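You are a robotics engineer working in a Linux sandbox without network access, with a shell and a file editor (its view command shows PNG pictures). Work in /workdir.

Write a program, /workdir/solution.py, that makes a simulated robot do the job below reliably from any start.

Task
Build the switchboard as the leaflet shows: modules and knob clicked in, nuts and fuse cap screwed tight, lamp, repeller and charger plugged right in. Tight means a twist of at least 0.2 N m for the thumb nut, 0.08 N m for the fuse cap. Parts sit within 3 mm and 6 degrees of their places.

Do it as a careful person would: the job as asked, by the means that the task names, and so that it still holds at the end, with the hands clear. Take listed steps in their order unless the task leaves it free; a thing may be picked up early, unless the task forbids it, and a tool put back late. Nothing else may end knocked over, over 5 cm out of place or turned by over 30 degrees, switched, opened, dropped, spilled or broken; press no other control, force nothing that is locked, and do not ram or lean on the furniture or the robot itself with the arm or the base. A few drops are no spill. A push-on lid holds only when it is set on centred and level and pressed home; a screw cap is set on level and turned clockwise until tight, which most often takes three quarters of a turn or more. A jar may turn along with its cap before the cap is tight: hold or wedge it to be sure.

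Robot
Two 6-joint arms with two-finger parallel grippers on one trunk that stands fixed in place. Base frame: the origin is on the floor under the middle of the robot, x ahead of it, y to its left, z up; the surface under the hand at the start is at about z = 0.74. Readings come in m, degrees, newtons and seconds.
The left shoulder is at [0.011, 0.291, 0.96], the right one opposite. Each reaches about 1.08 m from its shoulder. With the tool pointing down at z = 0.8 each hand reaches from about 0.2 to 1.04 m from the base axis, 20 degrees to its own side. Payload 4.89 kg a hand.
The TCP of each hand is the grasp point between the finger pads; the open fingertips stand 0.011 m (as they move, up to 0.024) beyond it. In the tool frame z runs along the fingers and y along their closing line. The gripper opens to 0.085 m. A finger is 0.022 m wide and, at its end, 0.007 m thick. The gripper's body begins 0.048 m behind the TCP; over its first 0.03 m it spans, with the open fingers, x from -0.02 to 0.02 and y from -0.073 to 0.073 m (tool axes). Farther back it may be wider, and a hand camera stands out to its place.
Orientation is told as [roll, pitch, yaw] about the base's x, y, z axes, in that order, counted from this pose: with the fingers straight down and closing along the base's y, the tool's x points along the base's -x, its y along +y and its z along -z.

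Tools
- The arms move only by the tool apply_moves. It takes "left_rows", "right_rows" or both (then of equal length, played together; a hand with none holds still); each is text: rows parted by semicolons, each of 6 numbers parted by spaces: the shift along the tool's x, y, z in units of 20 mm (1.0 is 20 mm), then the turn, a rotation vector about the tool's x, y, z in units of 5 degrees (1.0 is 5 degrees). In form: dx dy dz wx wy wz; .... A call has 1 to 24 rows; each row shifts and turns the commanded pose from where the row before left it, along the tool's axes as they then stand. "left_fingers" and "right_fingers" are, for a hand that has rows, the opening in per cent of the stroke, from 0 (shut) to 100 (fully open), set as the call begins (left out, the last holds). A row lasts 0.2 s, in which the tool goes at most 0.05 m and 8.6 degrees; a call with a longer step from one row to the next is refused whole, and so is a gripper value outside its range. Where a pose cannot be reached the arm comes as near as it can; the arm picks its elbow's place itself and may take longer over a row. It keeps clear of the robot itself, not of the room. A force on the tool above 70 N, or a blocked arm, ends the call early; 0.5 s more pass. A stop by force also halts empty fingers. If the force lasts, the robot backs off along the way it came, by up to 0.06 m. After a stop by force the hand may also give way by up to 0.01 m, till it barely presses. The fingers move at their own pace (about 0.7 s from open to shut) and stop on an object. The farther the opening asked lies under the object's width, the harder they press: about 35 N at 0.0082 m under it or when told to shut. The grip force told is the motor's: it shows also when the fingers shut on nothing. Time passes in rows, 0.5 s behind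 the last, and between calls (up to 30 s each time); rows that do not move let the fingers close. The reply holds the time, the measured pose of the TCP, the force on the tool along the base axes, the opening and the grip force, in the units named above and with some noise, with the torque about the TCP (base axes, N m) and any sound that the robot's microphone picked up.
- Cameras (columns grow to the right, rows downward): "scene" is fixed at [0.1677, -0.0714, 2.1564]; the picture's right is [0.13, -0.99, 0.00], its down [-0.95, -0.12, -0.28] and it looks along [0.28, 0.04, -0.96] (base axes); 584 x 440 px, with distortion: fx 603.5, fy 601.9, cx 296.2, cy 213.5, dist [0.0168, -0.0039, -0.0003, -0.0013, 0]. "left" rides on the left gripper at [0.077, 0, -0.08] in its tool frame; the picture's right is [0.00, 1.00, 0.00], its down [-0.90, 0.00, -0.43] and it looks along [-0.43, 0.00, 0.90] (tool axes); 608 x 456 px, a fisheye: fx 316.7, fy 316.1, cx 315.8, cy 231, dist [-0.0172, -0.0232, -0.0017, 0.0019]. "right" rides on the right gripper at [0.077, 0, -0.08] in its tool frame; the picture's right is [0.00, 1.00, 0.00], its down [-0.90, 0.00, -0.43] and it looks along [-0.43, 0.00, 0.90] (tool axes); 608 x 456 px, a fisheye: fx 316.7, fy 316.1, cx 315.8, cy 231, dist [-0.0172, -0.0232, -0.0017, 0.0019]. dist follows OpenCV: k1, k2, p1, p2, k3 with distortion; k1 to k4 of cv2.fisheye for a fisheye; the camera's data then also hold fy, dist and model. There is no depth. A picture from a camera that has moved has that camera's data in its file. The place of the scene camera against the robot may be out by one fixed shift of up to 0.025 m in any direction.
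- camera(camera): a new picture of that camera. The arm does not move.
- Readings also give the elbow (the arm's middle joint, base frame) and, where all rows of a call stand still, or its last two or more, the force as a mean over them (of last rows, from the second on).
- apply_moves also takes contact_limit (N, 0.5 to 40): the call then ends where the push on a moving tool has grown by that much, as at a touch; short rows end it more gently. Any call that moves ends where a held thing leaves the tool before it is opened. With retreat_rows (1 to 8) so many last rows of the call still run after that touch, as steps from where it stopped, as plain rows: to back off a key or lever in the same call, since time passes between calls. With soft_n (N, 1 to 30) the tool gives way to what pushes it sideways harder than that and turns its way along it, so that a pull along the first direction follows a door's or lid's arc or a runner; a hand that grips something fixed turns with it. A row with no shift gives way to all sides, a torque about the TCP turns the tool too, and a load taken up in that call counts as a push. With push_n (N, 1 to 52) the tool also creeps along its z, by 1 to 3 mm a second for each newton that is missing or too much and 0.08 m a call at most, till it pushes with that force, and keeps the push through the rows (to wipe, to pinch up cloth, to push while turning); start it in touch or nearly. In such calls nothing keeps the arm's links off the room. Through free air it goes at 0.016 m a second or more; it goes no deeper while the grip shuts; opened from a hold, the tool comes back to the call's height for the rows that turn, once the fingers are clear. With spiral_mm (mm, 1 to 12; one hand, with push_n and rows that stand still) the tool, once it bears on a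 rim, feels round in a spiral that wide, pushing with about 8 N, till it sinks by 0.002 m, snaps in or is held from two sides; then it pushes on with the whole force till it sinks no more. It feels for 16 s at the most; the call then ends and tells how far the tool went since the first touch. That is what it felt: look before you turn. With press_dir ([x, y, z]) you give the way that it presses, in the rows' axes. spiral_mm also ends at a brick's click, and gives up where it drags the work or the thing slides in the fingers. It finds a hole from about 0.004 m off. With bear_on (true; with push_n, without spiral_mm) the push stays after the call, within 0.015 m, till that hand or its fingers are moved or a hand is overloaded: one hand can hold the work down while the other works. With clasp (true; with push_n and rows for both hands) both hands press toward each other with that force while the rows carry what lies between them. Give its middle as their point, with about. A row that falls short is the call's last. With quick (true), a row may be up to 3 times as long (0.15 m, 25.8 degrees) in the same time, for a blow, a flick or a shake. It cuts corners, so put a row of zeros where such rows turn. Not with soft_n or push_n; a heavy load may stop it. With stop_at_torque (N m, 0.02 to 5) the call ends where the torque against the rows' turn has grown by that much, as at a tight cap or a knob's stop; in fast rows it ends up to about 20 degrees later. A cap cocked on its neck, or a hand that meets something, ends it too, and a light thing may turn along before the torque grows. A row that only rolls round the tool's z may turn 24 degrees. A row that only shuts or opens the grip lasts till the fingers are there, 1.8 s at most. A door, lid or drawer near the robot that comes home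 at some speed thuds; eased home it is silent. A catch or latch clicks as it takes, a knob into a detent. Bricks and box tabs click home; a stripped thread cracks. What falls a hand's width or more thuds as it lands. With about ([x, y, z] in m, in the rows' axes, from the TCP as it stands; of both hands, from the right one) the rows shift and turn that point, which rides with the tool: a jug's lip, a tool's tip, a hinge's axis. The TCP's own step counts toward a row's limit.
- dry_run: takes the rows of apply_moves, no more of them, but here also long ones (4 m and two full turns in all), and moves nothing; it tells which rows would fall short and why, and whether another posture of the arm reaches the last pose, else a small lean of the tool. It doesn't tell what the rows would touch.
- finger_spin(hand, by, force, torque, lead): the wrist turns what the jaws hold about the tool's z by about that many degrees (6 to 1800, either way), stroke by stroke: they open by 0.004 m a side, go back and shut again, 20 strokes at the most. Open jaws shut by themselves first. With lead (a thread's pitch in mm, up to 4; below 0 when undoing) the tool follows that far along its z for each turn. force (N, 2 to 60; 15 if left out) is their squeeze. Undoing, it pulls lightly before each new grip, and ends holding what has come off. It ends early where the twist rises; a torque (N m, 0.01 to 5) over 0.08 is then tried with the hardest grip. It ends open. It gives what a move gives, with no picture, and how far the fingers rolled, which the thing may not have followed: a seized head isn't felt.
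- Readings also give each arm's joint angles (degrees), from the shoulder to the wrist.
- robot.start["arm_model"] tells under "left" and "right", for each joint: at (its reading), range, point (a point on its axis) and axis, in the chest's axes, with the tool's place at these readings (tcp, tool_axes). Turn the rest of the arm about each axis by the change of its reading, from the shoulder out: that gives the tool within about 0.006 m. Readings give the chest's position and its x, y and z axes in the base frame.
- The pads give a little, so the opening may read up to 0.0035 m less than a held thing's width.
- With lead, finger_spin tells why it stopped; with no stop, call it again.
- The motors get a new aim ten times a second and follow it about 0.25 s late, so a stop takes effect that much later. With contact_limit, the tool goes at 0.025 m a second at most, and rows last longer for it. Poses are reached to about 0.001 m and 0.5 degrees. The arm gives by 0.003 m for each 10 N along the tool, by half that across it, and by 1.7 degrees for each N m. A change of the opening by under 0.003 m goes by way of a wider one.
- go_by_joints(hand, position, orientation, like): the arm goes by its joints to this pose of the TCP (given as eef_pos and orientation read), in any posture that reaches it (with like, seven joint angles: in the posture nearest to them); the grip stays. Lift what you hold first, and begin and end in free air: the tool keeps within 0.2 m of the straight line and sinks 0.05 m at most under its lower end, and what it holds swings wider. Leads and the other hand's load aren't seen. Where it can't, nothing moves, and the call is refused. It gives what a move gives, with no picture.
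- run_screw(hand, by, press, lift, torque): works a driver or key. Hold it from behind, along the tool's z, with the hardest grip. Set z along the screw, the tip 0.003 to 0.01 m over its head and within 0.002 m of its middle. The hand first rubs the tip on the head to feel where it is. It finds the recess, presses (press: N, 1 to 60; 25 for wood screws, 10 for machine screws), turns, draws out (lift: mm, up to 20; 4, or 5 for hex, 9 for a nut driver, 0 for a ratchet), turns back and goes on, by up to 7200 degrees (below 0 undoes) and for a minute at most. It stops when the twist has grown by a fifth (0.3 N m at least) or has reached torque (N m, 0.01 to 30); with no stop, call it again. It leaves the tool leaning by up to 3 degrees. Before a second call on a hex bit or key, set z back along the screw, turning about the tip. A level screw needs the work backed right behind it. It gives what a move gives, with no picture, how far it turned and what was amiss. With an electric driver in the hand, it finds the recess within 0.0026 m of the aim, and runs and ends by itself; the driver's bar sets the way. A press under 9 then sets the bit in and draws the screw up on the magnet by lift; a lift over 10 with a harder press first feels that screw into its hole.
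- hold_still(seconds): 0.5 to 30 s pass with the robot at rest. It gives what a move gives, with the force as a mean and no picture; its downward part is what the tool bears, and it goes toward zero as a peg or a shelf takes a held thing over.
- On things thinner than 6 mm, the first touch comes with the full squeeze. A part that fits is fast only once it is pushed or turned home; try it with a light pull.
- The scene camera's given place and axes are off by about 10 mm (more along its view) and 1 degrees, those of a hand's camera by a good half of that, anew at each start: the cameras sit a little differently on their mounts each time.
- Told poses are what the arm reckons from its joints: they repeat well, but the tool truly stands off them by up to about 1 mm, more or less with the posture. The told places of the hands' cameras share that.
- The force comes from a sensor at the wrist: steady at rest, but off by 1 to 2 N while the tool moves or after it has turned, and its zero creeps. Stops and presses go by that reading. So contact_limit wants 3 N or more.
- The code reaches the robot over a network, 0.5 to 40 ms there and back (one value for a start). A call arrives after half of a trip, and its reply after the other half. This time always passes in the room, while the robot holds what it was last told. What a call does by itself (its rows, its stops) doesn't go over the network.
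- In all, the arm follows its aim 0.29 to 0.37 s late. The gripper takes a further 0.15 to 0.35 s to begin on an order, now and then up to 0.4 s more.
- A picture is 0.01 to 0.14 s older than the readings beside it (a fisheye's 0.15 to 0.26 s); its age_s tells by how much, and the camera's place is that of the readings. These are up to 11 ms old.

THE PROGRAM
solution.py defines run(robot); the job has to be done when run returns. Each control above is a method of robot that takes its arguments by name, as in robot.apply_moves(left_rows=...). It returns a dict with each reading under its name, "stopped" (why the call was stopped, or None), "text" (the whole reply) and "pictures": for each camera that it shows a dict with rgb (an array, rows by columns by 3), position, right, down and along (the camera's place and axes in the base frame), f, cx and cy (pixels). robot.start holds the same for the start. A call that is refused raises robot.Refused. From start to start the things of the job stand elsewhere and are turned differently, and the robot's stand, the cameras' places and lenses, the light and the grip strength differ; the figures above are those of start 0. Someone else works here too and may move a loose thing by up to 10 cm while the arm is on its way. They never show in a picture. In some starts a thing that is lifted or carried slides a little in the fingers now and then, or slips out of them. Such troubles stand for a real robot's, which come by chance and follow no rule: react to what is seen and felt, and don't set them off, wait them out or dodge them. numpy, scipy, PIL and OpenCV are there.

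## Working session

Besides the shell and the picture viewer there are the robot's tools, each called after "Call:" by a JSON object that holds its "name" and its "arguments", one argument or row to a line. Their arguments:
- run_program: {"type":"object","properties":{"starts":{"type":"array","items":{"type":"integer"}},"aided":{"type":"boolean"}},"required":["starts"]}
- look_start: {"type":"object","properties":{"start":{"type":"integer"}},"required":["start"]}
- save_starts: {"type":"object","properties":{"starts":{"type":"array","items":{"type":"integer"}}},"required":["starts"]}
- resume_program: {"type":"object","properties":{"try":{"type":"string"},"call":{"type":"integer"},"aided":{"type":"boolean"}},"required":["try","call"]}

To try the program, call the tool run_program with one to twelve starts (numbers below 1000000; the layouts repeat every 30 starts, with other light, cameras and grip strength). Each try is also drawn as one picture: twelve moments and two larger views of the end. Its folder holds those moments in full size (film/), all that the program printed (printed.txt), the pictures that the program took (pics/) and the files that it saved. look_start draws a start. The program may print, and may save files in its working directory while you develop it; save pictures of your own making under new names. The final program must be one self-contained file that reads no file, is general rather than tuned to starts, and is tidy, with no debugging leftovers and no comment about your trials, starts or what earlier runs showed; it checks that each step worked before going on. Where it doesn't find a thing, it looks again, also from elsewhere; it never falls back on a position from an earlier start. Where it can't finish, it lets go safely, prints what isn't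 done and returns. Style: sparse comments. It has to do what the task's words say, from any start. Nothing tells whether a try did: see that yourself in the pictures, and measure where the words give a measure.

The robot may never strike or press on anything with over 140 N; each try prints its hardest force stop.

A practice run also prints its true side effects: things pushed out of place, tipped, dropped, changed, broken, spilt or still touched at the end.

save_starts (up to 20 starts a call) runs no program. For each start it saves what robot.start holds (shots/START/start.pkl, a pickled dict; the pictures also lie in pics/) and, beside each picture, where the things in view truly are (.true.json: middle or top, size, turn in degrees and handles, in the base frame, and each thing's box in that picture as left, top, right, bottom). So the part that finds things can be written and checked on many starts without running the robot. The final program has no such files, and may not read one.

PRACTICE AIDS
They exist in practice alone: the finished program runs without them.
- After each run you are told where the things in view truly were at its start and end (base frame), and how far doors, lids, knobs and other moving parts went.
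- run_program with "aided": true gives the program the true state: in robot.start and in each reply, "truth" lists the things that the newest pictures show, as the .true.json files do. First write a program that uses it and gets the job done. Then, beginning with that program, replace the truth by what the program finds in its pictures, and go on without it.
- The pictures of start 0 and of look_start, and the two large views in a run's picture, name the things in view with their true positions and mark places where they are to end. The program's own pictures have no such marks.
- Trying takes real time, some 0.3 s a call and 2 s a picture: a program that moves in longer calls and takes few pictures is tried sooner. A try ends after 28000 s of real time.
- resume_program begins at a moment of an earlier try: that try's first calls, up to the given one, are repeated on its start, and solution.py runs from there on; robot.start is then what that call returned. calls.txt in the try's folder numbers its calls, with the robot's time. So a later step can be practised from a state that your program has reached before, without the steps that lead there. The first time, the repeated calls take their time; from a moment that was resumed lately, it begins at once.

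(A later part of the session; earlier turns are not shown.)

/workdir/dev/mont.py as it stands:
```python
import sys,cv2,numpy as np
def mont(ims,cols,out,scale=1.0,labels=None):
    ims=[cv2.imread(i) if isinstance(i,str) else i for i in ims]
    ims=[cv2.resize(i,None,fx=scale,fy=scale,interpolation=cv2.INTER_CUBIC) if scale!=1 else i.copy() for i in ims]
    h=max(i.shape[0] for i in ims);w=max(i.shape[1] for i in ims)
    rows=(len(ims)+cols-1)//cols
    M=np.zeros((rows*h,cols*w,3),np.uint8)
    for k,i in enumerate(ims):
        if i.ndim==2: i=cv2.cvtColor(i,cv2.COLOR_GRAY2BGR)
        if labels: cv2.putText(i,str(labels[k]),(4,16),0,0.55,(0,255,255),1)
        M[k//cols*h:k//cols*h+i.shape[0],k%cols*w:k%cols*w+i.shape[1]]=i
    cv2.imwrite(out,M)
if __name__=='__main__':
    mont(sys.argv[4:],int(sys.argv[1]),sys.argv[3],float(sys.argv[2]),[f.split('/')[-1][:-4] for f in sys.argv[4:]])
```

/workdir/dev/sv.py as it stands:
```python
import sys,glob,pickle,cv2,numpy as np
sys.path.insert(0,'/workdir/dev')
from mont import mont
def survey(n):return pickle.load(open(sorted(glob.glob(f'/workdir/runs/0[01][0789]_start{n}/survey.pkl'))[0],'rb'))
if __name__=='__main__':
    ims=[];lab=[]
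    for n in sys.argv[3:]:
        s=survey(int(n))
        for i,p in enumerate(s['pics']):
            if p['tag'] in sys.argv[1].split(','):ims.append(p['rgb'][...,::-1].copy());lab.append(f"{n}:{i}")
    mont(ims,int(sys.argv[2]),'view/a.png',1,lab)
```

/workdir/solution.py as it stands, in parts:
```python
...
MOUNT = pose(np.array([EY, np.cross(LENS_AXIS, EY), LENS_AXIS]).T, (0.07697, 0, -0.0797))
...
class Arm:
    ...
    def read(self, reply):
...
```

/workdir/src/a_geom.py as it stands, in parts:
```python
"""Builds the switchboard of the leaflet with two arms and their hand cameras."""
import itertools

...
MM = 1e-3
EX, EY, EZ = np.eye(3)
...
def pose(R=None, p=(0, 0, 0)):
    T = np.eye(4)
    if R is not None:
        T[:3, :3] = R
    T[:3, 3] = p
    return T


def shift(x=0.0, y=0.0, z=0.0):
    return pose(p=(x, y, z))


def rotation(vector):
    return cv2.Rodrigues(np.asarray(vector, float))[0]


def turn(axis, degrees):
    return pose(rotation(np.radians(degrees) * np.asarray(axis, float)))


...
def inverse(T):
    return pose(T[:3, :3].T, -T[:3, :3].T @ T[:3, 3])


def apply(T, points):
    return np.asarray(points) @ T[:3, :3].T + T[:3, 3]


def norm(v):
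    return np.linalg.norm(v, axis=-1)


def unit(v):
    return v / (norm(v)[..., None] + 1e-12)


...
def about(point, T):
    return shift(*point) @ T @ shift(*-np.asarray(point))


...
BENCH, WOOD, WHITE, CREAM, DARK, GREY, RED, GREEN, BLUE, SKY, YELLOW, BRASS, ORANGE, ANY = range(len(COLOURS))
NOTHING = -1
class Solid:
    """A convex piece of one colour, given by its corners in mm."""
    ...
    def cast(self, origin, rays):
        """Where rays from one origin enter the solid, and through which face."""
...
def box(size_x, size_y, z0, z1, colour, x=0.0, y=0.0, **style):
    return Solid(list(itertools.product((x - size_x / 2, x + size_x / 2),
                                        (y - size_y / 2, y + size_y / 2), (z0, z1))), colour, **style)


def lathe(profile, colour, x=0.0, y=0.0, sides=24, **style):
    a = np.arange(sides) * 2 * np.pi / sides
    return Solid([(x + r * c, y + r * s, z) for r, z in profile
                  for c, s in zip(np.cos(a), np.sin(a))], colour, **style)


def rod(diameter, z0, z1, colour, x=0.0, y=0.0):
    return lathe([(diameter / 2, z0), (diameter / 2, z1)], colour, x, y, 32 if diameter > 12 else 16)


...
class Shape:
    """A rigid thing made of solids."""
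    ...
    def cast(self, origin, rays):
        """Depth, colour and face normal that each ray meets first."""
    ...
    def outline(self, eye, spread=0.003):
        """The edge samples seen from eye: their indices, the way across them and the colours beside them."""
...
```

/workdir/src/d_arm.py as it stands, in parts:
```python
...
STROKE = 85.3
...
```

View /workdir/view/a.png

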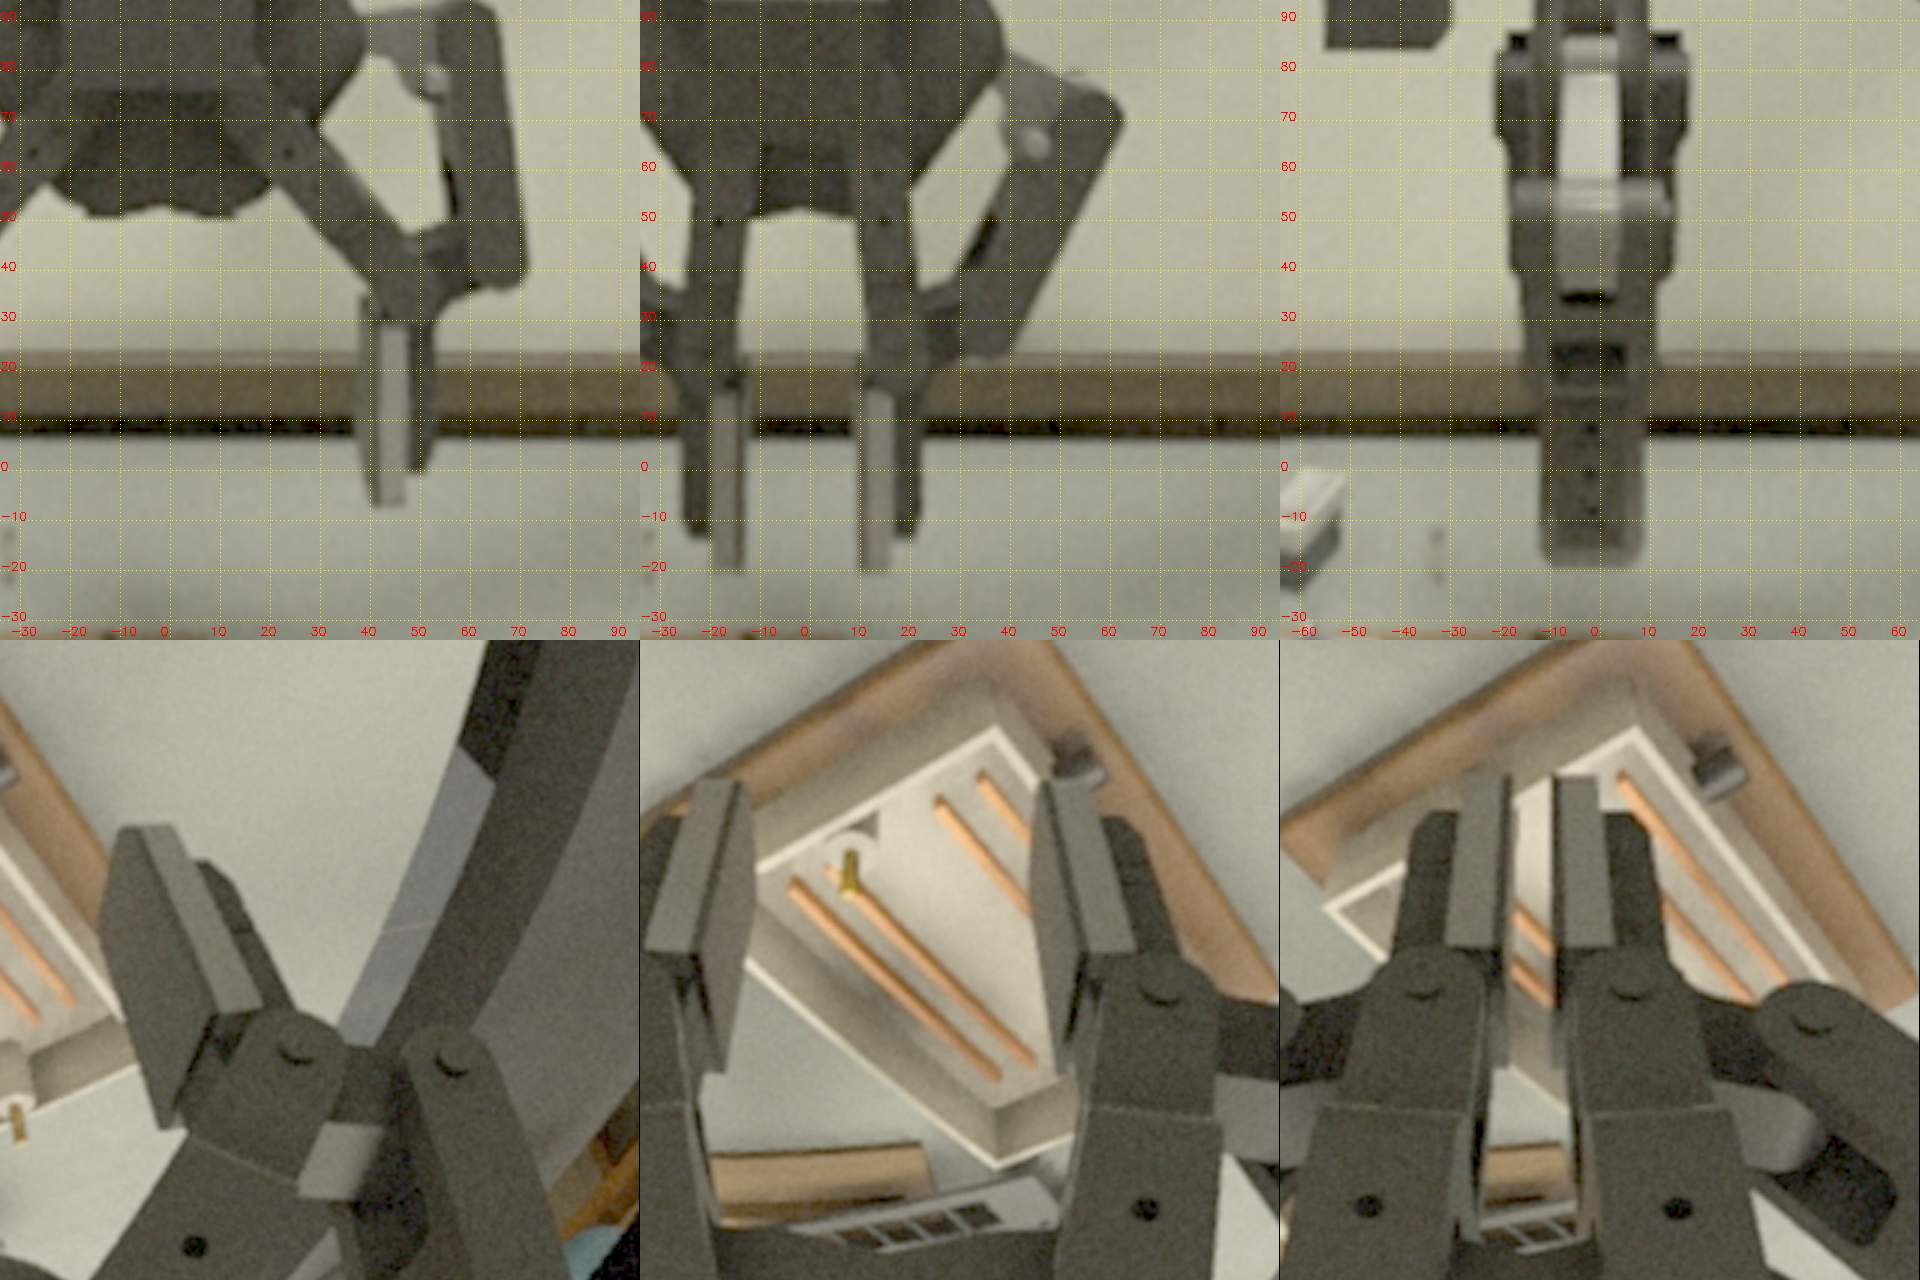

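```bash
cd /workdir
cat > src/b_things.py <<'E'


# ---------------------------------------------------------------- the things of the job (mm)

BENCH_Z = 0.74
STUD_X, STUD_TOP, RIM, GRID_THICK, COVER_THICK = 90, 74.5, 54, 14, 5.6
NECK, FACE = 22, 32.5
PIN_X, PIN_LENGTH = 9.5, 16
SIDES = (-1, 1)


def finger_tip(opening):
    """How far the fingertips stand beyond the TCP."""
    return np.sqrt(57.5 ** 2 - (opening / 2 - 5.7) ** 2) - 33.1


@functools.cache
def gripper(opening):
    g, tip = opening / 2, finger_tip(opening)

    def link(side, *joints):
        return Solid([(sx * half, side * (y + r * np.cos(a)), z + r * np.sin(a)) for half, y, z, r in joints
                      for sx in SIDES for a in np.arange(8) * np.pi / 4], DARK, pitch=8)

    solids = [Solid([(sx * x, s * (g + y), tip - z) for sx in SIDES for y in (0, 7)
                     for x, z in ((8, 0), (10.1, 0.9), (11, 3), (11, 37.5))], DARK, crease=80) for s in SIDES]
    for s in SIDES:
        solids += [box(15, 6.5, tip - 40, tip - 7, DARK, y=s * (g + 10.25)),
                   link(s, (14, g + 7.5, tip - 44.5, 6.5), (17, 0.75 * g + 9, 0.75 * tip - 53, 6), (20, 13, -77, 6)),
                   link(s, (8, g + 7.5, tip - 44.5, 6), (8, g + 25.5, tip - 51, 5)),
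                   link(s, (14, g + 25.5, tip - 51, 5.5), (15, 57 + 0.15 * g, -62 - 0.62 * g, 6))]
    solids += [link(1, (16, -18, -54, 6), (16, 18, -54, 6), (20, -37, -85, 6), (20, 37, -85, 6), (20, 0, -100, 6)),
               lathe([(38, -205), (38, -100)], DARK, sides=12, pitch=20),
               box(27, 36, -120, -83, DARK, x=-43.5, pitch=10),
               Solid([(x, s * 15, z) for x, z in ((62, -95), (88, -82), (100, -104), (37, -126), (37, -115))
                      for s in SIDES], DARK, pitch=10)]
    return Shape(solids)


def surface_box():
    solids = [box(244, 176, 0, 15, WOOD, pitch=4), box(208, 130, 15, 19, CREAM, pitch=4),
              box(92, 15, 15, 15.3, CREAM, y=-78, pitch=4), box(16, 14, 22, 38, DARK, x=-60, y=72, pitch=8)]
    for s in SIDES:
        solids += [box(208, 4, 19, RIM, CREAM, y=s * 63, pitch=4), box(4, 122, 19, RIM, CREAM, x=s * 102, pitch=4),
                   rod(18, 19, RIM, CREAM, x=s * STUD_X), rod(5.7, RIM, STUD_TOP, BRASS, x=s * STUD_X)]
        solids += [box(153, 4, 19, 23, ANY, y=s * y, pitch=20) for y in (24.5, 41.5)]
    return solids


def frame(thick, inner, outer, length, colour):
    solids = [box(2 * length, 2 * inner, 0, thick, colour, pitch=3)]
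    for s in SIDES:
        solids += [box(2 * length, 65 - outer, 0, thick, colour, y=s * (65 + outer) / 2, pitch=3),
                   box(104 - length, 130, 0, thick, colour, x=s * (104 + length) / 2, pitch=3),
                   rod(6.8, thick, thick + 0.05, ANY, x=s * STUD_X)]
    return solids


def module_grid():
    walls = [(x, s * 33) for x in (-24, 0, 24) for s in SIDES] + [(-48, -33)]
    return frame(GRID_THICK, 13.5, 52.5, 71, GREY) + [box(2, 39, 0, GRID_THICK, GREY, x, y, pitch=3) for x, y in walls]


def module(width, colour, *rest):
    return [box(width - 2, 38, 0, NECK, DARK), box(width, 46, NECK, FACE, colour), *rest]


def socket(colour):
    return module(47, colour, *(rod(9.4, FACE, FACE + 0.1, ANY, x=s * PIN_X) for s in SIDES))


def plug(*body):
    return [*body, *(rod(4, -PIN_LENGTH, 0, ANY, x=s * PIN_X) for s in SIDES)]


class Kind:
    """A sort of thing; period is the turn about its z after which it looks the same (0 if round)."""

    def __init__(self, name, solids, period=180):
        self.name, self.shape, self.period = name, Shape(solids), period


BOX = Kind('box', surface_box(), 360)
GRID = Kind('grid', module_grid(), 360)
COVER = Kind('cover', frame(COVER_THICK, 9, 57, 72.5, CREAM) + [box(79, 7, COVER_THICK, 21, CREAM)])
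WHITE_SOCKET = Kind('white socket', socket(WHITE))
RED_SOCKET = Kind('red socket', socket(RED))
BLACK_SOCKET = Kind('black socket', socket(DARK))
SWITCH = Kind('switch', module(23, WHITE, box(17, 35.5, FACE, 36.3, WHITE)))
FUSE_MODULE = Kind('fuse module', module(23, WHITE, rod(15.5, FACE, 44.3, DARK), rod(7, 44.3, 44.35, ANY)))
PILOT = Kind('pilot light', module(23, WHITE, box(14, 26, FACE, 34, ORANGE)))
DIMMER = Kind('dimmer', module(23, WHITE, rod(19, FACE, 34, BLUE), rod(5.8, 34, 46.3, ANY)))
NUT = Kind('thumb nut', [rod(24, 5.5, 13.5, BRASS), rod(14, 0, 5.5, BRASS), rod(5.7, 13.5, 13.55, ANY)], 0)
FUSE = Kind('fuse', [rod(6, 0, 25, ANY)], 0)
KNOB = Kind('knob', [rod(20.5, 0, 16, BLUE)], 0)
CAP = Kind('fuse cap', [rod(22.5, 0, 24, DARK)], 0)
E
cat > src/c_vision.py <<'E'


# ---------------------------------------------------------------- pictures

def sample(image, uv):
    return cv2.remap(image, uv.astype(np.float32), None, cv2.INTER_LINEAR)


class View:
    """A picture from a hand camera."""

    def __init__(self, picture, arm):
        self.arm, self.tool, self.opening = arm, arm.tool.copy(), round(arm.width)
        self.rgb = picture['rgb']
        self.focal = np.array([picture['f'], picture['fy']])
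        self.middle = np.array([picture['cx'], picture['cy']])
        self.lens = np.r_[picture['dist'][::-1], 1]
        self.image = cv2.GaussianBlur(self.rgb.astype(np.float32), (0, 0), 0.7)
        self.place()

    def place(self):
        """Takes up the camera's mount, and marks the pixels that neither the lens's rim nor the hand hides."""
        self.pose = self.tool @ self.arm.mount
        self.eye = self.pose[:3, 3]
        free = np.zeros(self.rgb.shape[:2], np.uint8)
        cv2.circle(free, tuple(self.middle.astype(int)), int(self.focal[0]), 1, -1)
        for solid in gripper(self.opening).solids[:-3]:
            uv = self.project(apply(self.tool, solid.edges[:, :3]))
            cv2.fillConvexPoly(free, cv2.convexHull(uv.round().astype(np.int32)), 0)
        self.free = cv2.erode(free, np.ones((7, 7), np.uint8), borderValue=0).astype(np.float32)

    def project(self, points):
        q = (points - self.eye) @ self.pose[:3, :3]
        r = np.hypot(q[..., 0], q[..., 1]) + 1e-12
        theta = np.minimum(np.arctan2(r, q[..., 2]), 1.5)
        return q[..., :2] * (theta * np.polyval(self.lens, theta * theta) / r)[..., None] * self.focal + self.middle

    def rays(self, uv):
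        q = (uv - self.middle) / self.focal
        r = theta = norm(q) + 1e-12
        for _ in range(5):
            theta = r / np.polyval(self.lens, theta * theta)
        return np.concatenate([q * (np.sin(theta) / r)[..., None], np.cos(theta)[..., None]], -1) @ self.pose[:3, :3].T


def first_depth(things, eye, rays):
    """How far each ray from eye goes before it meets one of the (shape, pose) things."""
    depth = np.full(len(rays), np.inf)
    for shape, T in things:
        to = apply(T, shape.centre) - eye
        near = np.flatnonzero(to @ to - (rays @ to) ** 2 < shape.radius ** 2)
        if len(near):
            depth[near] = np.minimum(depth[near], shape.cast(apply(inverse(T), eye), rays[near] @ T[:3, :3])[0])
    return depth


class Edges:
    """The steps in colour that a view shows across the outline of a shape."""

    def __init__(self, view, shape, T, reach, others):
        index, across, colours = shape.outline(apply(inverse(T), view.eye))
        points = apply(T, shape.edges[index, :3])
        uv = view.project(points)
        seen = first_depth(others, view.eye, unit(points - view.eye)) > norm(points - view.eye) - 1.5 * MM
        if len(index):
            seen &= sample(view.free, uv[None])[0] > 0.9
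        self.count = seen.sum()
        if not self.count:
            return
        index, across, colours, self.points, self.uv = index[seen], across[seen], colours[seen], points[seen], uv[seen]
        slope = np.stack([view.project(self.points + 1e-5 * e) - self.uv for e in np.eye(3)], -1) / 1e-5
        along = np.einsum('nij,nj->ni', slope, shape.edges[index, 3:6] @ T[:3, :3].T)
        self.length = norm(along) * shape.edges[index, 13]
        along = unit(along)
        normal = along[:, ::-1] * (-1, 1)
        normal *= np.sign(np.einsum('ni,nij,nj->n', normal, slope, across @ T[:3, :3].T))[:, None]
        self.slope = np.einsum('ni,nij->nj', normal, slope)
        self.index, self.normal = index, normal

        steps = np.arange(-reach - 2.5, reach + 2.6, 0.5)
        line = self.uv[:, None] + steps[:, None] * normal[:, None]
        profile = sum(sample(view.image, line + k * along[:, None]) for k in (-1.2, 0, 1.2)) / 3
        change = norm(profile[:, 5:-3] - profile[:, 3:-5])
        before, here, after = change[:, :-2], change[:, 1:-1], change[:, 2:]
        floor = 2.0 + 0.025 * profile[:, 5:-5].mean(-1)
        strength = (here >= before) * (here > after) * here ** 2 / (here ** 2 + floor ** 2) * (here > 0.6 * floor)
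        strength *= sample(view.free, line[:, 5:-5]) * view.agreement(profile, colours)
        offset = steps[5:-5] + 0.25 * (before - after) / np.minimum(before - 2 * here + after, -1e-6)
        best = np.argsort(-strength, 1)[:, :5]
        self.strength = np.take_along_axis(strength, best, 1)
        self.offset = np.take_along_axis(offset, best, 1) * (self.strength > 0)


def fit(shape, start, views, spread, reaches=(8, 4, 3), others=(), axes=None, mount=False):
    """Draws a shape's outline onto the edges in the views.

    spread tells how far the start may be off (mm and degrees, along axes). With mount, the camera's
    mount is fitted too. Gives the pose and the share of the outline that lies on edges.
    """
    T = start.copy()
    frame = np.kron(np.eye(2), np.eye(3) if axes is None else axes[:3, :3])
    scale = np.r_[np.array(spread[:3]) * MM, np.radians(spread[3:])]
    rest = [*([3 * MM] * 3 + [0.01] * 3 if mount is True else mount or [1e-8] * 6),
            *[0.4 * MM if len(views) > 1 else 1e-8] * (3 * len(views))]
    prior = np.diag(1 / np.r_[scale, rest] ** 2)
    prior[:6, :6] = frame @ prior[:6, :6] @ frame.T
    total, support = np.zeros(len(prior)), 0.0
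    for reach in reaches:
        centre = apply(T, shape.centre)
        found, rows = [], []
        for i, view in enumerate(views):
            sway = slice(12 + 3 * i, 15 + 3 * i)
            e = Edges(view, shape, shift(*total[sway]) @ T, reach, others)
            if e.count:
                J = np.zeros((e.count, len(prior)))
                J[:, :3] = J[:, sway] = e.slope
                J[:, 3:6] = np.cross(e.points - centre, e.slope)
                J[:, 6:9] = -e.slope @ view.pose[:3, :3]
                J[:, 9:12] = -np.cross(e.points - view.eye, e.slope) @ view.pose[:3, :3]
                found.append(e)
                rows.append(J)
        if sum(e.count for e in found) < 8:
            return T, 0.0
        J = np.concatenate(rows)
        offset, strength, length = (np.concatenate([getattr(e, name) for e in found])
                                    for name in ('offset', 'strength', 'length'))
        x = np.zeros(len(prior))
        for blur in np.geomspace(reach / 2, max(0.6, reach / 8), 10):
            pull = strength * np.exp(-0.5 * ((offset - (J @ x)[:, None]) / blur) ** 2)
            hold = pull.sum(1) + 1e-9
            weight = hold / (hold + 0.25) * length / (2 * blur ** 2)
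            x = np.linalg.solve(J.T @ (J * weight[:, None]) + prior,
                                J.T @ (weight * (pull * offset).sum(1) / hold) - prior @ total)
        total += x
        T = shift(*x[:3]) @ about(centre, pose(rotation(x[3:6]))) @ T
        close = strength * np.exp(-0.5 * (offset - (J @ x)[:, None]) ** 2)
        support = length @ close.max(1) / length.sum()
        if mount:
            views[0].arm.mount = views[0].arm.mount @ pose(rotation(x[9:12]), x[6:9])
            for view in views:
                view.place()
    return T, support
E
sed -i 's/^import itertools/import functools\nimport itertools/' src/a_geom.py
cat > dev/build.py <<'E'
import glob,sys
src=''.join(open(f).read() for f in sorted(glob.glob('/workdir/src/*.py')))
for f in sys.argv[1:]:src+='\n\n'+open(f).read()
open('/workdir/solution.py','w').write(src)
E
cat > dev/lib.py <<'E'
import os;os.environ.setdefault('OMP_NUM_THREADS','1');os.environ.setdefault('OPENBLAS_NUM_THREADS','1')
import glob,pickle,sys,time
sys.path.insert(0,'/workdir/dev')
for _f in sorted(glob.glob('/workdir/src/*.py')):exec(compile(open(_f).read(),_f,'exec'))
from mont import mont
from sv import survey as load_survey
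cv2.setNumThreads(1)
np.set_printoptions(precision=2,suppress=True,linewidth=170)
class FakeArm:
    def __init__(s,name,mount=None):s.name=name;s.mount=MOUNT.copy() if mount is None else mount.copy();s.white=np.array([120.,125,105])
def mkview(p,arm):
    u,_,v=np.linalg.svd(np.array([p['right'],p['down'],p['along']]).T)
    arm.tool=pose(u@v,p['position'])@inverse(MOUNT);arm.width=p.get('width',85.3);w=View(p,arm);w.tag=p.get('tag');return w
def load(n,cal=True):
    s=load_survey(n);A={k:FakeArm(k) for k in('left','right')}
    if cal:
        c=pickle.load(open('/workdir/dev/cal.pkl','rb'))[n]
        for k in A:A[k].mount,A[k].white=c[k]
    return [mkview(p,A[p['arm']]) for p in s['pics']],A,s['truth']
def gam(i,g=0.7):return (255*(i/255.)**g).astype(np.uint8)
def draw(v,sh,T,n=400,pad=1.2,dots=True):
    idx,ac,col=sh.outline(apply(inverse(T),v.eye));uv=v.project(apply(T,sh.edges[idx,:3]))
    m=(uv.min(0)+uv.max(0))/2;s=n/((uv.max(0)-uv.min(0)).max()*pad+6)
    A=np.array([[s,0,n/2-s*m[0]],[0,s,n/2-s*m[1]]]);im=gam(cv2.warpAffine(v.rgb[...,::-1].copy(),A,(n,n),flags=cv2.INTER_CUBIC))
    for p in uv if dots else []:cv2.circle(im,tuple(int(v) for v in np.round(16*(A@[*p,1]))),10,(255,0,255),-1,cv2.LINE_AA,4)
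    return im
def at(x,y,z,yaw):return shift(x,y,z)@turn(EZ,yaw)
def six(T):return np.r_[T[:3,3]*1e3,Rotation.from_matrix(T[:3,:3]).as_euler('xyz',degrees=True)]
def pmap(f,xs):
    import multiprocessing as mp
    with mp.get_context('fork').Pool(2) as p:return p.map(f,xs,1)
E
cat > dev/t1.py <<'E'
from lib import *
View.agreement=lambda s,p,c:1
def one(n):
    V,A,tr=load(n,False);t=tr[0];assert t['name']=='surface box';out={};ims=[]
    for k in A:
        vs=[v for v in V if v.tag==k[0]+'box']+[v for v in V if v.tag==k[0]+'survey']
        T=at(*t['centre'][:2],.74,t['yaw']);t0=time.time()
        T,s=fit(BOX.shape,T,vs,(3,3,.3,.1,.1,2),(16,12,8,5,3,3),mount=True)
        mine=[v for v in V if v.arm is A[k]];g=mine[0]
        g.rgb=np.mean([v.rgb for v in mine],0).astype(np.uint8);g.image=np.mean([v.image for v in mine],0);g.place();g.free[:]=1
        sh=Shape(gripper(85.3).solids[:2]);oth=Shape(gripper(85.3).solids[2:])
        G,s2=fit(sh,g.tool,[g],(3,3,3,.001,.001,.001),(8,5,3,3),others=[(oth,g.tool)])
        d=six(inverse(g.tool)@G)[:3]
        print(n,k,'%.2f %.2f'%(s,s2),six(inverse(MOUNT)@A[k].mount),d,six(T)[:2]-np.array(t['centre'][:2])*1e3,'%.1f'%(time.time()-t0))
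        out[k]=(A[k].mount,None);ims.append(draw(g,gripper(85.3),G,600,.55) if 0 else draw(g,Shape(gripper(85.3).solids[:11]),G,900,.8)[:500])
    return out,ims,d
r=pmap(one,range(12));mont(sum([x[1] for x in r[:2]],[]),2,'view/a.png')
E
python dev/t1.py
```

```text
1 left 0.70 0.76 [ 0.77  1.14 -0.49  0.48  0.52 -0.22] [-0.51  0.13 -0.15] [-0.23  1.37] 0.6
1 right 0.67 0.71 [-0.69  4.38 -1.45  0.53  0.2  -0.12] [-1.12  0.31 -1.04] [-1.63  1.36] 0.7
3 left 0.68 0.71 [-5.45  0.37 -5.83 -0.07 -0.39  0.37] [-1.03 -0.06 -0.08] [-1.56 -0.19] 0.5
3 right 0.67 0.76 [-9.24  1.82 -5.59  0.44 -0.12  0.27] [-1.65 -0.28 -0.45] [0.12 0.35] 0.6
5 left 0.69 0.72 [ 2.06 -1.71  6.87  0.03  0.    0.09] [-0.63 -0.06  0.3 ] [-0.3  -0.47] 0.5
5 right 0.69 0.77 [  0.4   -1.4  -14.38   0.6   -0.14  -0.26] [-0.92 -0.18 -0.35] [0.05 0.92] 0.7
7 left 0.71 0.74 [-3.71  3.76  6.54  0.63  0.43 -0.43] [-1.03 -0.05 -0.91] [1.46 0.62] 0.5
7 right 0.66 0.72 [-1.25 -2.26 13.79  0.14 -0.1   0.5 ] [-0.76 -0.19 -0.8 ] [1.1 0.8] 0.6
9 left 0.66 0.64 [-3.71  9.8   6.7   1.22 -0.22 -0.31] [-2.23  0.   -0.85] [-1.44 -0.98] 0.5
9 right 0.63 0.68 [-2.91 -4.01  6.05  0.42 -0.08  0.16] [-1.38 -0.92 -0.27] [-1.01  1.46] 0.6
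10 left 0.71 0.76 [ 4.29 -4.16  3.81  0.36  0.45 -0.26] [-1.21  0.59 -0.72] [-1.82 -1.26] 0.5
10 right 0.67 0.74 [ -0.92   0.99 -10.17   0.08  -0.12   0.51] [-0.58  0.05 -0.68] [ 0.86 -0.22] 0.6
0 left 0.69 0.79 [-0.64  0.3  -7.52  0.36 -0.21  0.04] [-1.25  0.58  0.39] [ 1.48 -0.82] 0.6
0 right 0.67 0.74 [  2.26  -0.95 -11.37   0.13  -0.5    0.12] [-0.36  0.12 -1.  ] [0.42 0.58] 0.6
2 left 0.72 0.79 [  3.11   3.29 -11.28   0.28  -0.61   0.22] [-1.38 -0.13 -1.04] [ 0.68 -0.4 ] 0.5
2 right 0.67 0.77 [  2.19   2.79 -11.87   0.32  -0.56   0.27] [-0.73 -0.16 -0.88] [ 0.48 -0.39] 0.7
4 left 0.70 0.71 [ 1.31  6.49  4.58  0.11  0.11 -0.49] [-1.04  0.3  -0.69] [-1.89  0.2 ] 0.6
4 right 0.65 0.72 [-1.6   1.81 -1.74  0.57  0.32  0.09] [-0.73 -0.75  0.09] [ 0.13 -0.11] 0.6
6 left 0.71 0.75 [ 3.69 -1.11  7.26  0.7  -0.42 -0.24] [-0.99  0.69  0.18] [-0.93 -1.29] 0.5
6 right 0.66 0.68 [ 1.18 -1.96 -6.55 -0.18 -0.12  0.42] [-0.17 -0.26 -0.09] [ 0.86 -0.59] 0.6
8 left 0.70 0.75 [ 1.27  0.34  4.01  0.78  0.69 -0.13] [-0.81  0.12  0.23] [-0.62 -1.52] 0.5
8 right 0.68 0.72 [-1.45  0.88  1.57 -0.29 -0.14  0.16] [-0.98 -0.07 -0.02] [0.95 1.47] 0.7
11 left 0.70 0.78 [ 0.18 -2.56  2.48  0.57 -0.24 -0.  ] [-1.15  0.56  0.28] [-0.12  0.73] 0.5
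11 right 0.67 0.74 [-1.81  2.68 -9.37  0.33 -0.49 -0.01] [-0.63 -0.13 -0.41] [0.85 1.26] 0.6
```

View /workdir/view/a.png

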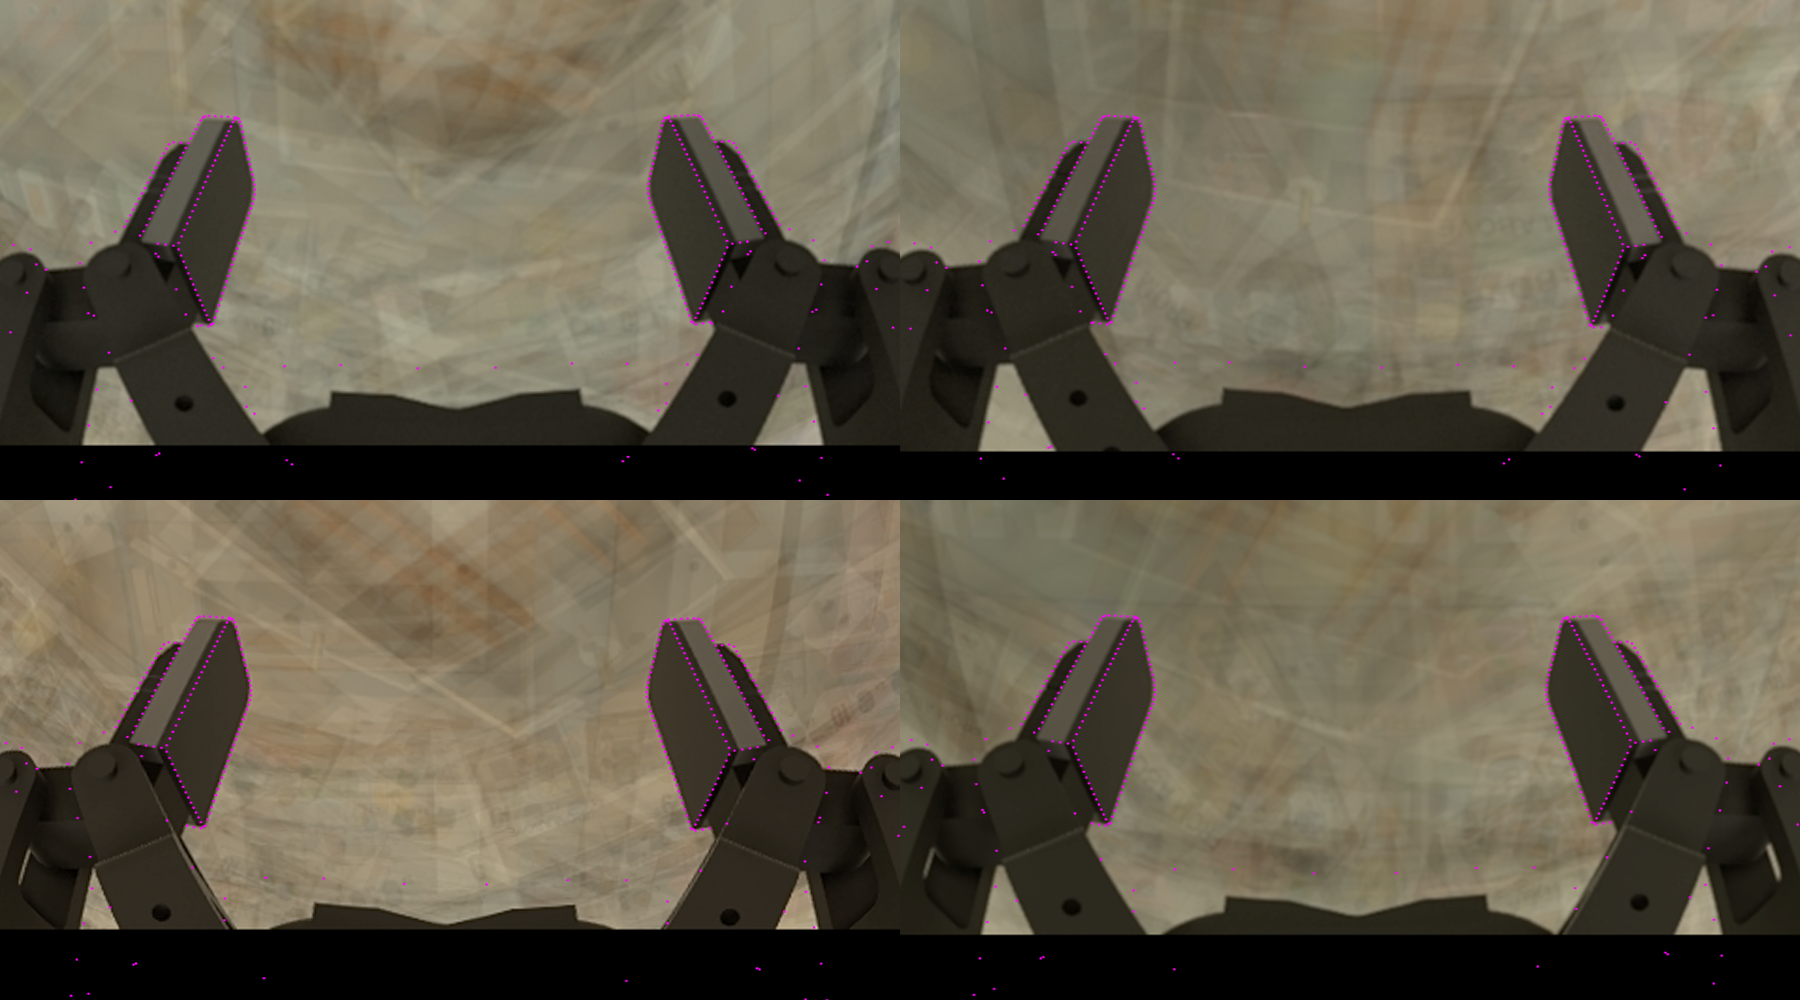

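```bash
cd /workdir; python - <<'E'
import re
s=open('src/c_vision.py').read()
s=s.replace("""    spread tells how far the start may be off (mm and degrees, along axes). With mount, the camera's
    mount is fitted too. Gives the pose and the share of the outline that lies on edges.""","""    spread tells how far the start may be off (mm and degrees, along axes). With mount, the camera's
    turn about the TCP is fitted too. Gives the pose and the share of the outline that lies on edges.""")
s=s.replace("""    rest = [*([3 * MM] * 3 + [0.01] * 3 if mount is True else mount or [1e-8] * 6),
            *[0.4 * MM if len(views) > 1 else 1e-8] * (3 * len(views))]
""","""    rest = [0.01 if mount else 1e-8] * 3 + [0.4 * MM if len(views) > 1 else 1e-8] * (3 * len(views))
""")
s=s.replace("slice(12 + 3 * i, 15 + 3 * i)","slice(9 + 3 * i, 12 + 3 * i)")
s=s.replace("""                J[:, 6:9] = -e.slope @ view.pose[:3, :3]
                J[:, 9:12] = -np.cross(e.points - view.eye, e.slope) @ view.pose[:3, :3]
""","""                J[:, 6:9] = -np.cross(e.points - view.tool[:3, 3], e.slope) @ view.tool[:3, :3]
""")
s=s.replace("views[0].arm.mount = views[0].arm.mount @ pose(rotation(x[9:12]), x[6:9])","views[0].arm.mount = pose(rotation(x[6:9])) @ views[0].arm.mount")
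s=s.replace("        self.rgb = picture['rgb']\n","        self.picture, self.rgb = picture, picture['rgb']\n")
s+='''

def find_fingers(views):
    """Shifts the camera's mount till the open fingers stand where the mean of the views shows them."""
    arm = views[0].arm
    mean = copy.copy(views[0])
    mean.image = np.mean([view.image for view in views], 0)
    mean.free = np.ones_like(mean.free)
    solids = gripper(STROKE).solids
    pads, others = Shape([Solid(s.corners / MM, ANY, crease=80) for s in solids[:2]]), Shape(solids[2:])
    index, across, colours = gripper(STROKE).outline(arm.mount[:3, 3])
    rim = (colours.min(1) == NOTHING) & (gripper(STROKE).owner[index] < 2)
    points = gripper(STROKE).edges[index[rim], :3]
    outward = across[rim] * np.where(colours[rim, 1:] == NOTHING, 1.2, -1.2) * MM
    shifts = np.array(list(itertools.product(np.arange(-24, 25, 1.5) * MM, repeat=3)))[::2]
    light = np.minimum(mean.image.mean(-1), 0.7 * np.median(mean.image))
    inside, outside = (sample(light, mean.project(apply(mean.tool, points + s * outward + shifts[:, None])))
                       for s in SIDES)
    T = mean.tool @ shift(*shifts[(outside - inside).sum(1).argmax()])
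    T, _ = fit(pads, T, [mean], (3, 3, 3, 1e-3, 1e-3, 1e-3), (6, 4, 3, 3), [(others, T)])
    arm.mount = inverse(T) @ mean.tool @ arm.mount
    for view in views:
        view.place()


def bench_colour(views):
    """The commonest dull colour at the height of the bench."""
    spots = np.stack(np.meshgrid(np.arange(0.3, 0.9, 0.005), np.arange(-0.5, 0.4, 0.005), BENCH_Z), -1)[:, :, 0]
    pixels = []
    for view in views:
        uv = view.project(spots)
        pixels.append(sample(cv2.blur(view.image, (5, 5)), uv)[sample(view.free, uv) > 0.9] + 1)
    pixels = np.concatenate(pixels)
    tint = np.log(pixels[:, ::2] / pixels[:, 1:2])
    bins = np.arange(-0.35, 0.2, 0.01)
    counts = ndimage.gaussian_filter(np.histogram2d(*tint.T, (bins, bins))[0], 1)
    peak = bins[list(np.unravel_index(counts.argmax(), counts.shape))] + 0.005
    alike = norm(tint - peak) < 0.03
    return np.insert(np.exp(tint[alike].mean(0)), 1, 1) * np.median(pixels[alike, 1])
'''
open('src/c_vision.py','w').write(s)
E
sed -i 's/^import functools/import copy\nimport functools/' src/a_geom.py
cat > dev/cal.py <<'E'
from lib import *
if not hasattr(View,'agreement'):View.agreement=lambda s,p,c:1
def one(n):
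    V,A,tr=load(n,False);t=tr[0];assert t['name']=='surface box';out={}
    for k in A:
        sv=[v for v in V if v.tag==k[0]+'survey'];vs=[v for v in V if v.tag==k[0]+'box']+sv
        T=at(*t['centre'][:2],.74,t['yaw']);t0=time.time()
        find_fingers(sv);m0=A[k].mount.copy()
        A[k].white=bench_colour(sv)
        for v in vs:v.place()
        T,s=fit(BOX.shape,T,vs,(3,3,.3,.1,.1,2),(12,8,5,3),mount=True)
        find_fingers(vs)
        T,s=fit(BOX.shape,T,vs,(3,3,.3,.1,.1,2),(3,3),mount=True)
        print(n,k[0],'%.2f'%(s),six(inverse(MOUNT)@A[k].mount),six(T)[:3]-np.r_[t['centre'][:2],.74]*1e3,A[k].white.round(),'%.1f'%(time.time()-t0))
        out[k]=(A[k].mount,A[k].white)
    return out
r=pmap(one,range(30));pickle.dump(r,open('dev/cal.pkl','wb'))
d=np.array([six(inverse(MOUNT)@x[k][0]) for x in r for k in x]);print(d.mean(0),d.std(0))
E
python dev/cal.py | sort -n
```

```text
0 l 0.69 [-1.31 -0.73 -8.39  0.31 -0.17  0.03] [ 0.83 -1.05  0.68] [118. 119.  99.] 1.4
0 r 0.67 [  2.26  -1.69 -10.66   0.12  -0.52   0.19] [ 0.33  0.57 -1.17] [139. 138. 113.] 1.4
[-0.26 -0.06 -1.24  0.26 -0.08  0.06] [3.32 3.41 6.71 0.34 0.35 0.34]
2 l 0.72 [  3.2    1.49 -10.95   0.22  -0.61   0.16] [-0.04 -0.31 -0.78] [133. 133. 107.] 1.2
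2 r 0.68 [  2.5    1.74 -11.41   0.31  -0.61   0.33] [ 0.19 -0.37 -1.34] [132. 133. 109.] 1.4
4 l 0.70 [ 0.91  5.22  4.74  0.09  0.15 -0.55] [-2.55  0.09 -0.38] [121. 122.  98.] 1.2
4 r 0.65 [-0.73  1.14 -2.13  0.53  0.26  0.11] [-0.22  0.2  -0.1 ] [118. 120.  97.] 1.3
6 l 0.71 [ 2.92 -1.97  6.7   0.68 -0.38 -0.26] [-1.48 -1.52  0.71] [129. 128. 101.] 1.2
6 r 0.66 [ 1.47 -2.16 -6.53 -0.19 -0.14  0.42] [ 0.78 -0.43 -0.47] [138. 147. 124.] 1.3
8 l 0.70 [ 1.03 -0.34  3.45  0.76  0.73 -0.18] [-0.99 -1.47  0.22] [139. 142. 116.] 1.3
8 r 0.68 [-1.3  -0.06  1.18 -0.32 -0.16  0.21] [ 0.5   1.54 -0.21] [145. 144. 120.] 1.3
11 l 0.70 [-0.53 -3.51  1.75  0.54 -0.19 -0.06] [-0.68  0.63  0.57] [129. 135. 110.] 1.3
11 r 0.67 [-1.55  1.91 -9.28  0.31 -0.53  0.03] [ 0.63  1.26 -0.96] [170. 173. 140.] 1.3
13 l 0.71 [-7.98  3.27  2.59 -0.15 -0.27  0.2 ] [-0.91 -0.81 -0.09] [115. 117.  96.] 1.3
13 r 0.58 [-1.41 -2.59 -1.71 -0.24 -0.08 -0.56] [-0.6   1.82 -0.19] [114. 125. 108.] 1.3
15 l 0.70 [ 0.68  1.48  6.72  0.26 -0.26  0.73] [-0.16  0.26 -0.32] [128. 129. 106.] 1.3
15 r 0.68 [ 2.86 -6.09 -9.45 -0.15 -0.57 -0.19] [-0.26  1.57 -0.98] [118. 120.  98.] 1.4
17 l 0.71 [ -2.02  -4.51 -11.62   0.79  -0.67   0.82] [-1.3   0.11  0.6 ] [130. 133. 109.] 1.3
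17 r 0.66 [-0.83  2.24 -0.1  -0.13 -0.39  0.04] [ 1.3  -0.1  -1.05] [128. 131. 106.] 1.3
19 l 0.68 [ 6.18 -2.9  -8.24  0.33 -0.4  -0.44] [-0.88 -3.35  0.18] [130. 136. 112.] 1.3
19 r 0.63 [-0.38 -4.77  5.41  0.15 -0.62 -0.16] [ 0.81 -0.08 -0.86] [133. 137. 113.] 1.3
21 l 0.72 [-5.1   1.08  2.25  0.23 -0.01  0.15] [-1.4  -0.    0.01] [128. 131. 106.] 1.3
21 r 0.68 [-0.73  3.22  1.2   0.65 -0.41  0.14] [0.43 0.72 0.1 ] [135. 131. 105.] 1.4
23 l 0.69 [-0.59 -1.6   4.07  0.07  0.49 -0.07] [-0.41 -1.91 -0.03] [131. 131. 105.] 1.3
23 r 0.70 [  3.56   2.   -14.48  -0.08  -0.02   0.21] [ 0.31  0.72 -2.08] [133. 133. 108.] 1.4
25 l 0.67 [-0.93 -4.05 -8.45  0.41  0.24 -0.02] [ 0.26  0.01 -0.58] [127. 128. 104.] 1.2
25 r 0.67 [ 2.9   1.87 -8.48  0.55  0.07  0.07] [ 0.66  1.61 -0.45] [130. 130. 106.] 1.2
27 l 0.70 [ 2.92 -1.91 -5.18 -0.2   0.13 -0.28] [-1.44 -0.86  0.64] [128. 122.  94.] 1.2
27 r 0.68 [ 3.45  2.51  7.05  0.27 -0.67  0.27] [ 0.1  -0.16 -0.32] [150. 149. 119.] 1.3
28 l 0.71 [-5.69 -0.6  -7.43  0.01  0.02  0.24] [-1.44  0.04  0.12] [100. 101.  82.] 1.1
28 r 0.66 [ 1.42  1.08 -9.36  0.2   0.22 -0.09] [-0.08  0.89 -0.92] [107. 110.  92.] 1.3
```

```bash
cd /workdir; cat >> dev/lib.py <<'E'
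import functools as _ft;print=_ft.partial(print,flush=True)
E
cat > dev/dims.py <<'E'
from lib import *
if not hasattr(View,'agreement'):View.agreement=lambda s,p,c:1
def dims(f,D,items,free=None,reaches=(5,4,3,3,3),spread=(3,3,3,3,3,3),sway=(.3,.08),dsig=1.):
    """items: dict(T,views). Schur-eliminates poses and per-view sway."""
    free=free or list(D);bb=lambda D:np.array([[s.low,s.high] for s in f(D)]);b0=bb(D)
    dB=[(bb({**D,k:D[k]+.01})-b0)/.01 for k in free];nD=len(free)
    for reach in reaches:
        sh=Shape(f(D));lo=np.array([s.low for s in sh.solids]);hi=np.array([s.high for s in sh.solids]);P=[]
        for it in items:
            T=it['T'];c=apply(T,sh.centre);N=6+6*len(it['views']);Js=[];es=[]
            for i,v in enumerate(it['views']):
                e=Edges(v,sh,T,reach,it.get('others',()))
                if not e.count:continue
                J=np.zeros((e.count,nD+N));ow=sh.owner[e.index];u=(sh.edges[e.index,:3]-lo[ow])/(hi-lo)[ow]
                for k,d in enumerate(dB):J[:,k]=np.sum((d[ow,0]*(1-u)+d[ow,1]*u)*(e.slope@T[:3,:3]),1)
                J[:,nD:nD+3]=J[:,nD+6+6*i:nD+9+6*i]=e.slope;J[:,nD+3:nD+6]=J[:,nD+9+6*i:nD+12+6*i]=np.cross(e.points-c,e.slope);Js.append(J);es.append(e)
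            sp=it.get('spread',spread)
            pr=1/np.r_[np.array(sp[:3])*MM,np.radians(sp[3:]),([sway[0]*MM]*3+[np.radians(sway[1])]*3)*len(it['views'])]**2
            P.append(dict(J=np.concatenate(Js),pr=pr,x=np.zeros(N),c=c,**{n:np.concatenate([getattr(e,n) for e in es]) for n in('offset','strength','length')}))
        xd=np.zeros(nD)
        for blur in np.geomspace(reach/2,.6,8):
            S=np.eye(nD)/dsig**2*len(items);g=np.zeros(nD)
            for p in P:
                J=p['J'];pull=p['strength']*np.exp(-.5*((p['offset']-(J@np.r_[xd,p['x']])[:,None])/blur)**2);hold=pull.sum(1)+1e-9;w=hold/(hold+.25)*p['length']/(2*blur**2)
                H=J.T@(J*w[:,None]);b=J.T@(w*(pull*p['offset']).sum(1)/hold);Hi=np.linalg.inv(H[nD:,nD:]+np.diag(p['pr']));p['k']=Hi,H[nD:,:nD],b[nD:]
                S+=H[:nD,:nD]-H[:nD,nD:]@Hi@H[nD:,:nD];g+=b[:nD]-H[:nD,nD:]@Hi@b[nD:];p['sup']=p['length']@pull.max(1)/p['length'].sum()
            xd=np.linalg.solve(S,g)
            for p in P:Hi,B,b=p['k'];p['x']=Hi@(b-B@xd)
        for k,v in zip(free,xd):D[k]+=v
        for it,p in zip(items,P):it['T']=shift(*p['x'][:3])@about(p['c'],pose(rotation(p['x'][3:6])))@it['T'];it['sup']=p['sup'];it['sway']=p['x'][6:].reshape(-1,6)*([1e3]*3+[57.3]*3)
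    print({k:round(float(D[k]),2) for k in free},'support %.3f'%np.mean([p['sup'] for p in P]))
    return Shape(f(D))
E
cat > dev/t1.py <<'E'
from dims import *
D=dict(BX=244,BY=176,base=15,ox=208,oy=130,wall=4,rim=54,floor=19,barz=23,barl=153,barw=4,b1=24.5,b2=41.5,post=18,st=90,stz=74.5,std=5.7,lx=92,ly=15,lc=78,pz=54)
def sbox(D):
    w=D['wall'];s=[box(D['BX'],D['BY'],0,D['base'],WOOD,pitch=4),box(D['ox'],D['oy'],D['base'],D['floor'],CREAM,pitch=4),box(D['lx'],D['ly'],D['base'],D['base']+.3,CREAM,y=-D['lc'],pitch=4)]
    for k in(-1,1):
        s+=[box(D['ox'],w,D['floor'],D['rim'],CREAM,y=k*(D['oy']-w)/2,pitch=4),box(w,D['oy']-2*w,D['floor'],D['rim'],CREAM,x=k*(D['ox']-w)/2,pitch=4),rod(D['post'],D['floor'],D['pz'],CREAM,x=k*D['st']),rod(D['std'],D['pz'],D['stz'],BRASS,x=k*D['st'])]
        s+=[box(D['barl'],D['barw'],D['floor'],D['barz'],ANY,y=k*D[b],pitch=8) for b in('b1','b2')]
    return s
items=[]
for n in range(0,12,2):
    V,A,tr=load(n);t=tr[0]
    for k in 'lr':items.append(dict(T=at(*t['centre'][:2],.74,t['yaw']),views=[v for v in V if v.tag==k+'box']))
for it in items:it['T'],_=fit(BOX.shape,it['T'],it['views'],(3,3,.01,.1,.1,2))
sh=dims(sbox,D,items,spread=(3,3,.001,.1,.1,1),sway=(.1,.05))
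print(np.mean([it['sway'] for it in items],0),np.std([it['sway'] for it in items],0))
mont([draw(v,sh,items[3]['T'],1000,1) for v in items[3]['views'][:2]],2,'view/a.png')
E
python dev/t1.py
```

```text
{'BX': 244.91, 'BY': 176.67, 'base': 14.95, 'ox': 209.5, 'oy': 130.82, 'wall': 3.99, 'rim': 52.43, 'floor': 19.38, 'barz': 19.58, 'barl': 149.08, 'barw': 4.16, 'b1': 24.19, 'b2': 42.35, 'post': 18.15, 'st': 90.69, 'stz': 72.5, 'std': 5.73, 'lx': 90.61, 'ly': 14.43, 'lc': 76.41, 'pz': 52.74} support 0.719
[[-0.3   0.06  0.18  0.1  -0.01  0.04]
 [ 0.22 -0.14 -0.11 -0.03  0.1  -0.02]
 [ 0.07  0.08 -0.   -0.07 -0.08 -0.02]] [[0.29 0.4  0.32 0.07 0.17 0.04]
 [0.18 0.3  0.48 0.11 0.05 0.05]
 [0.27 0.24 0.36 0.1  0.15 0.04]]
```

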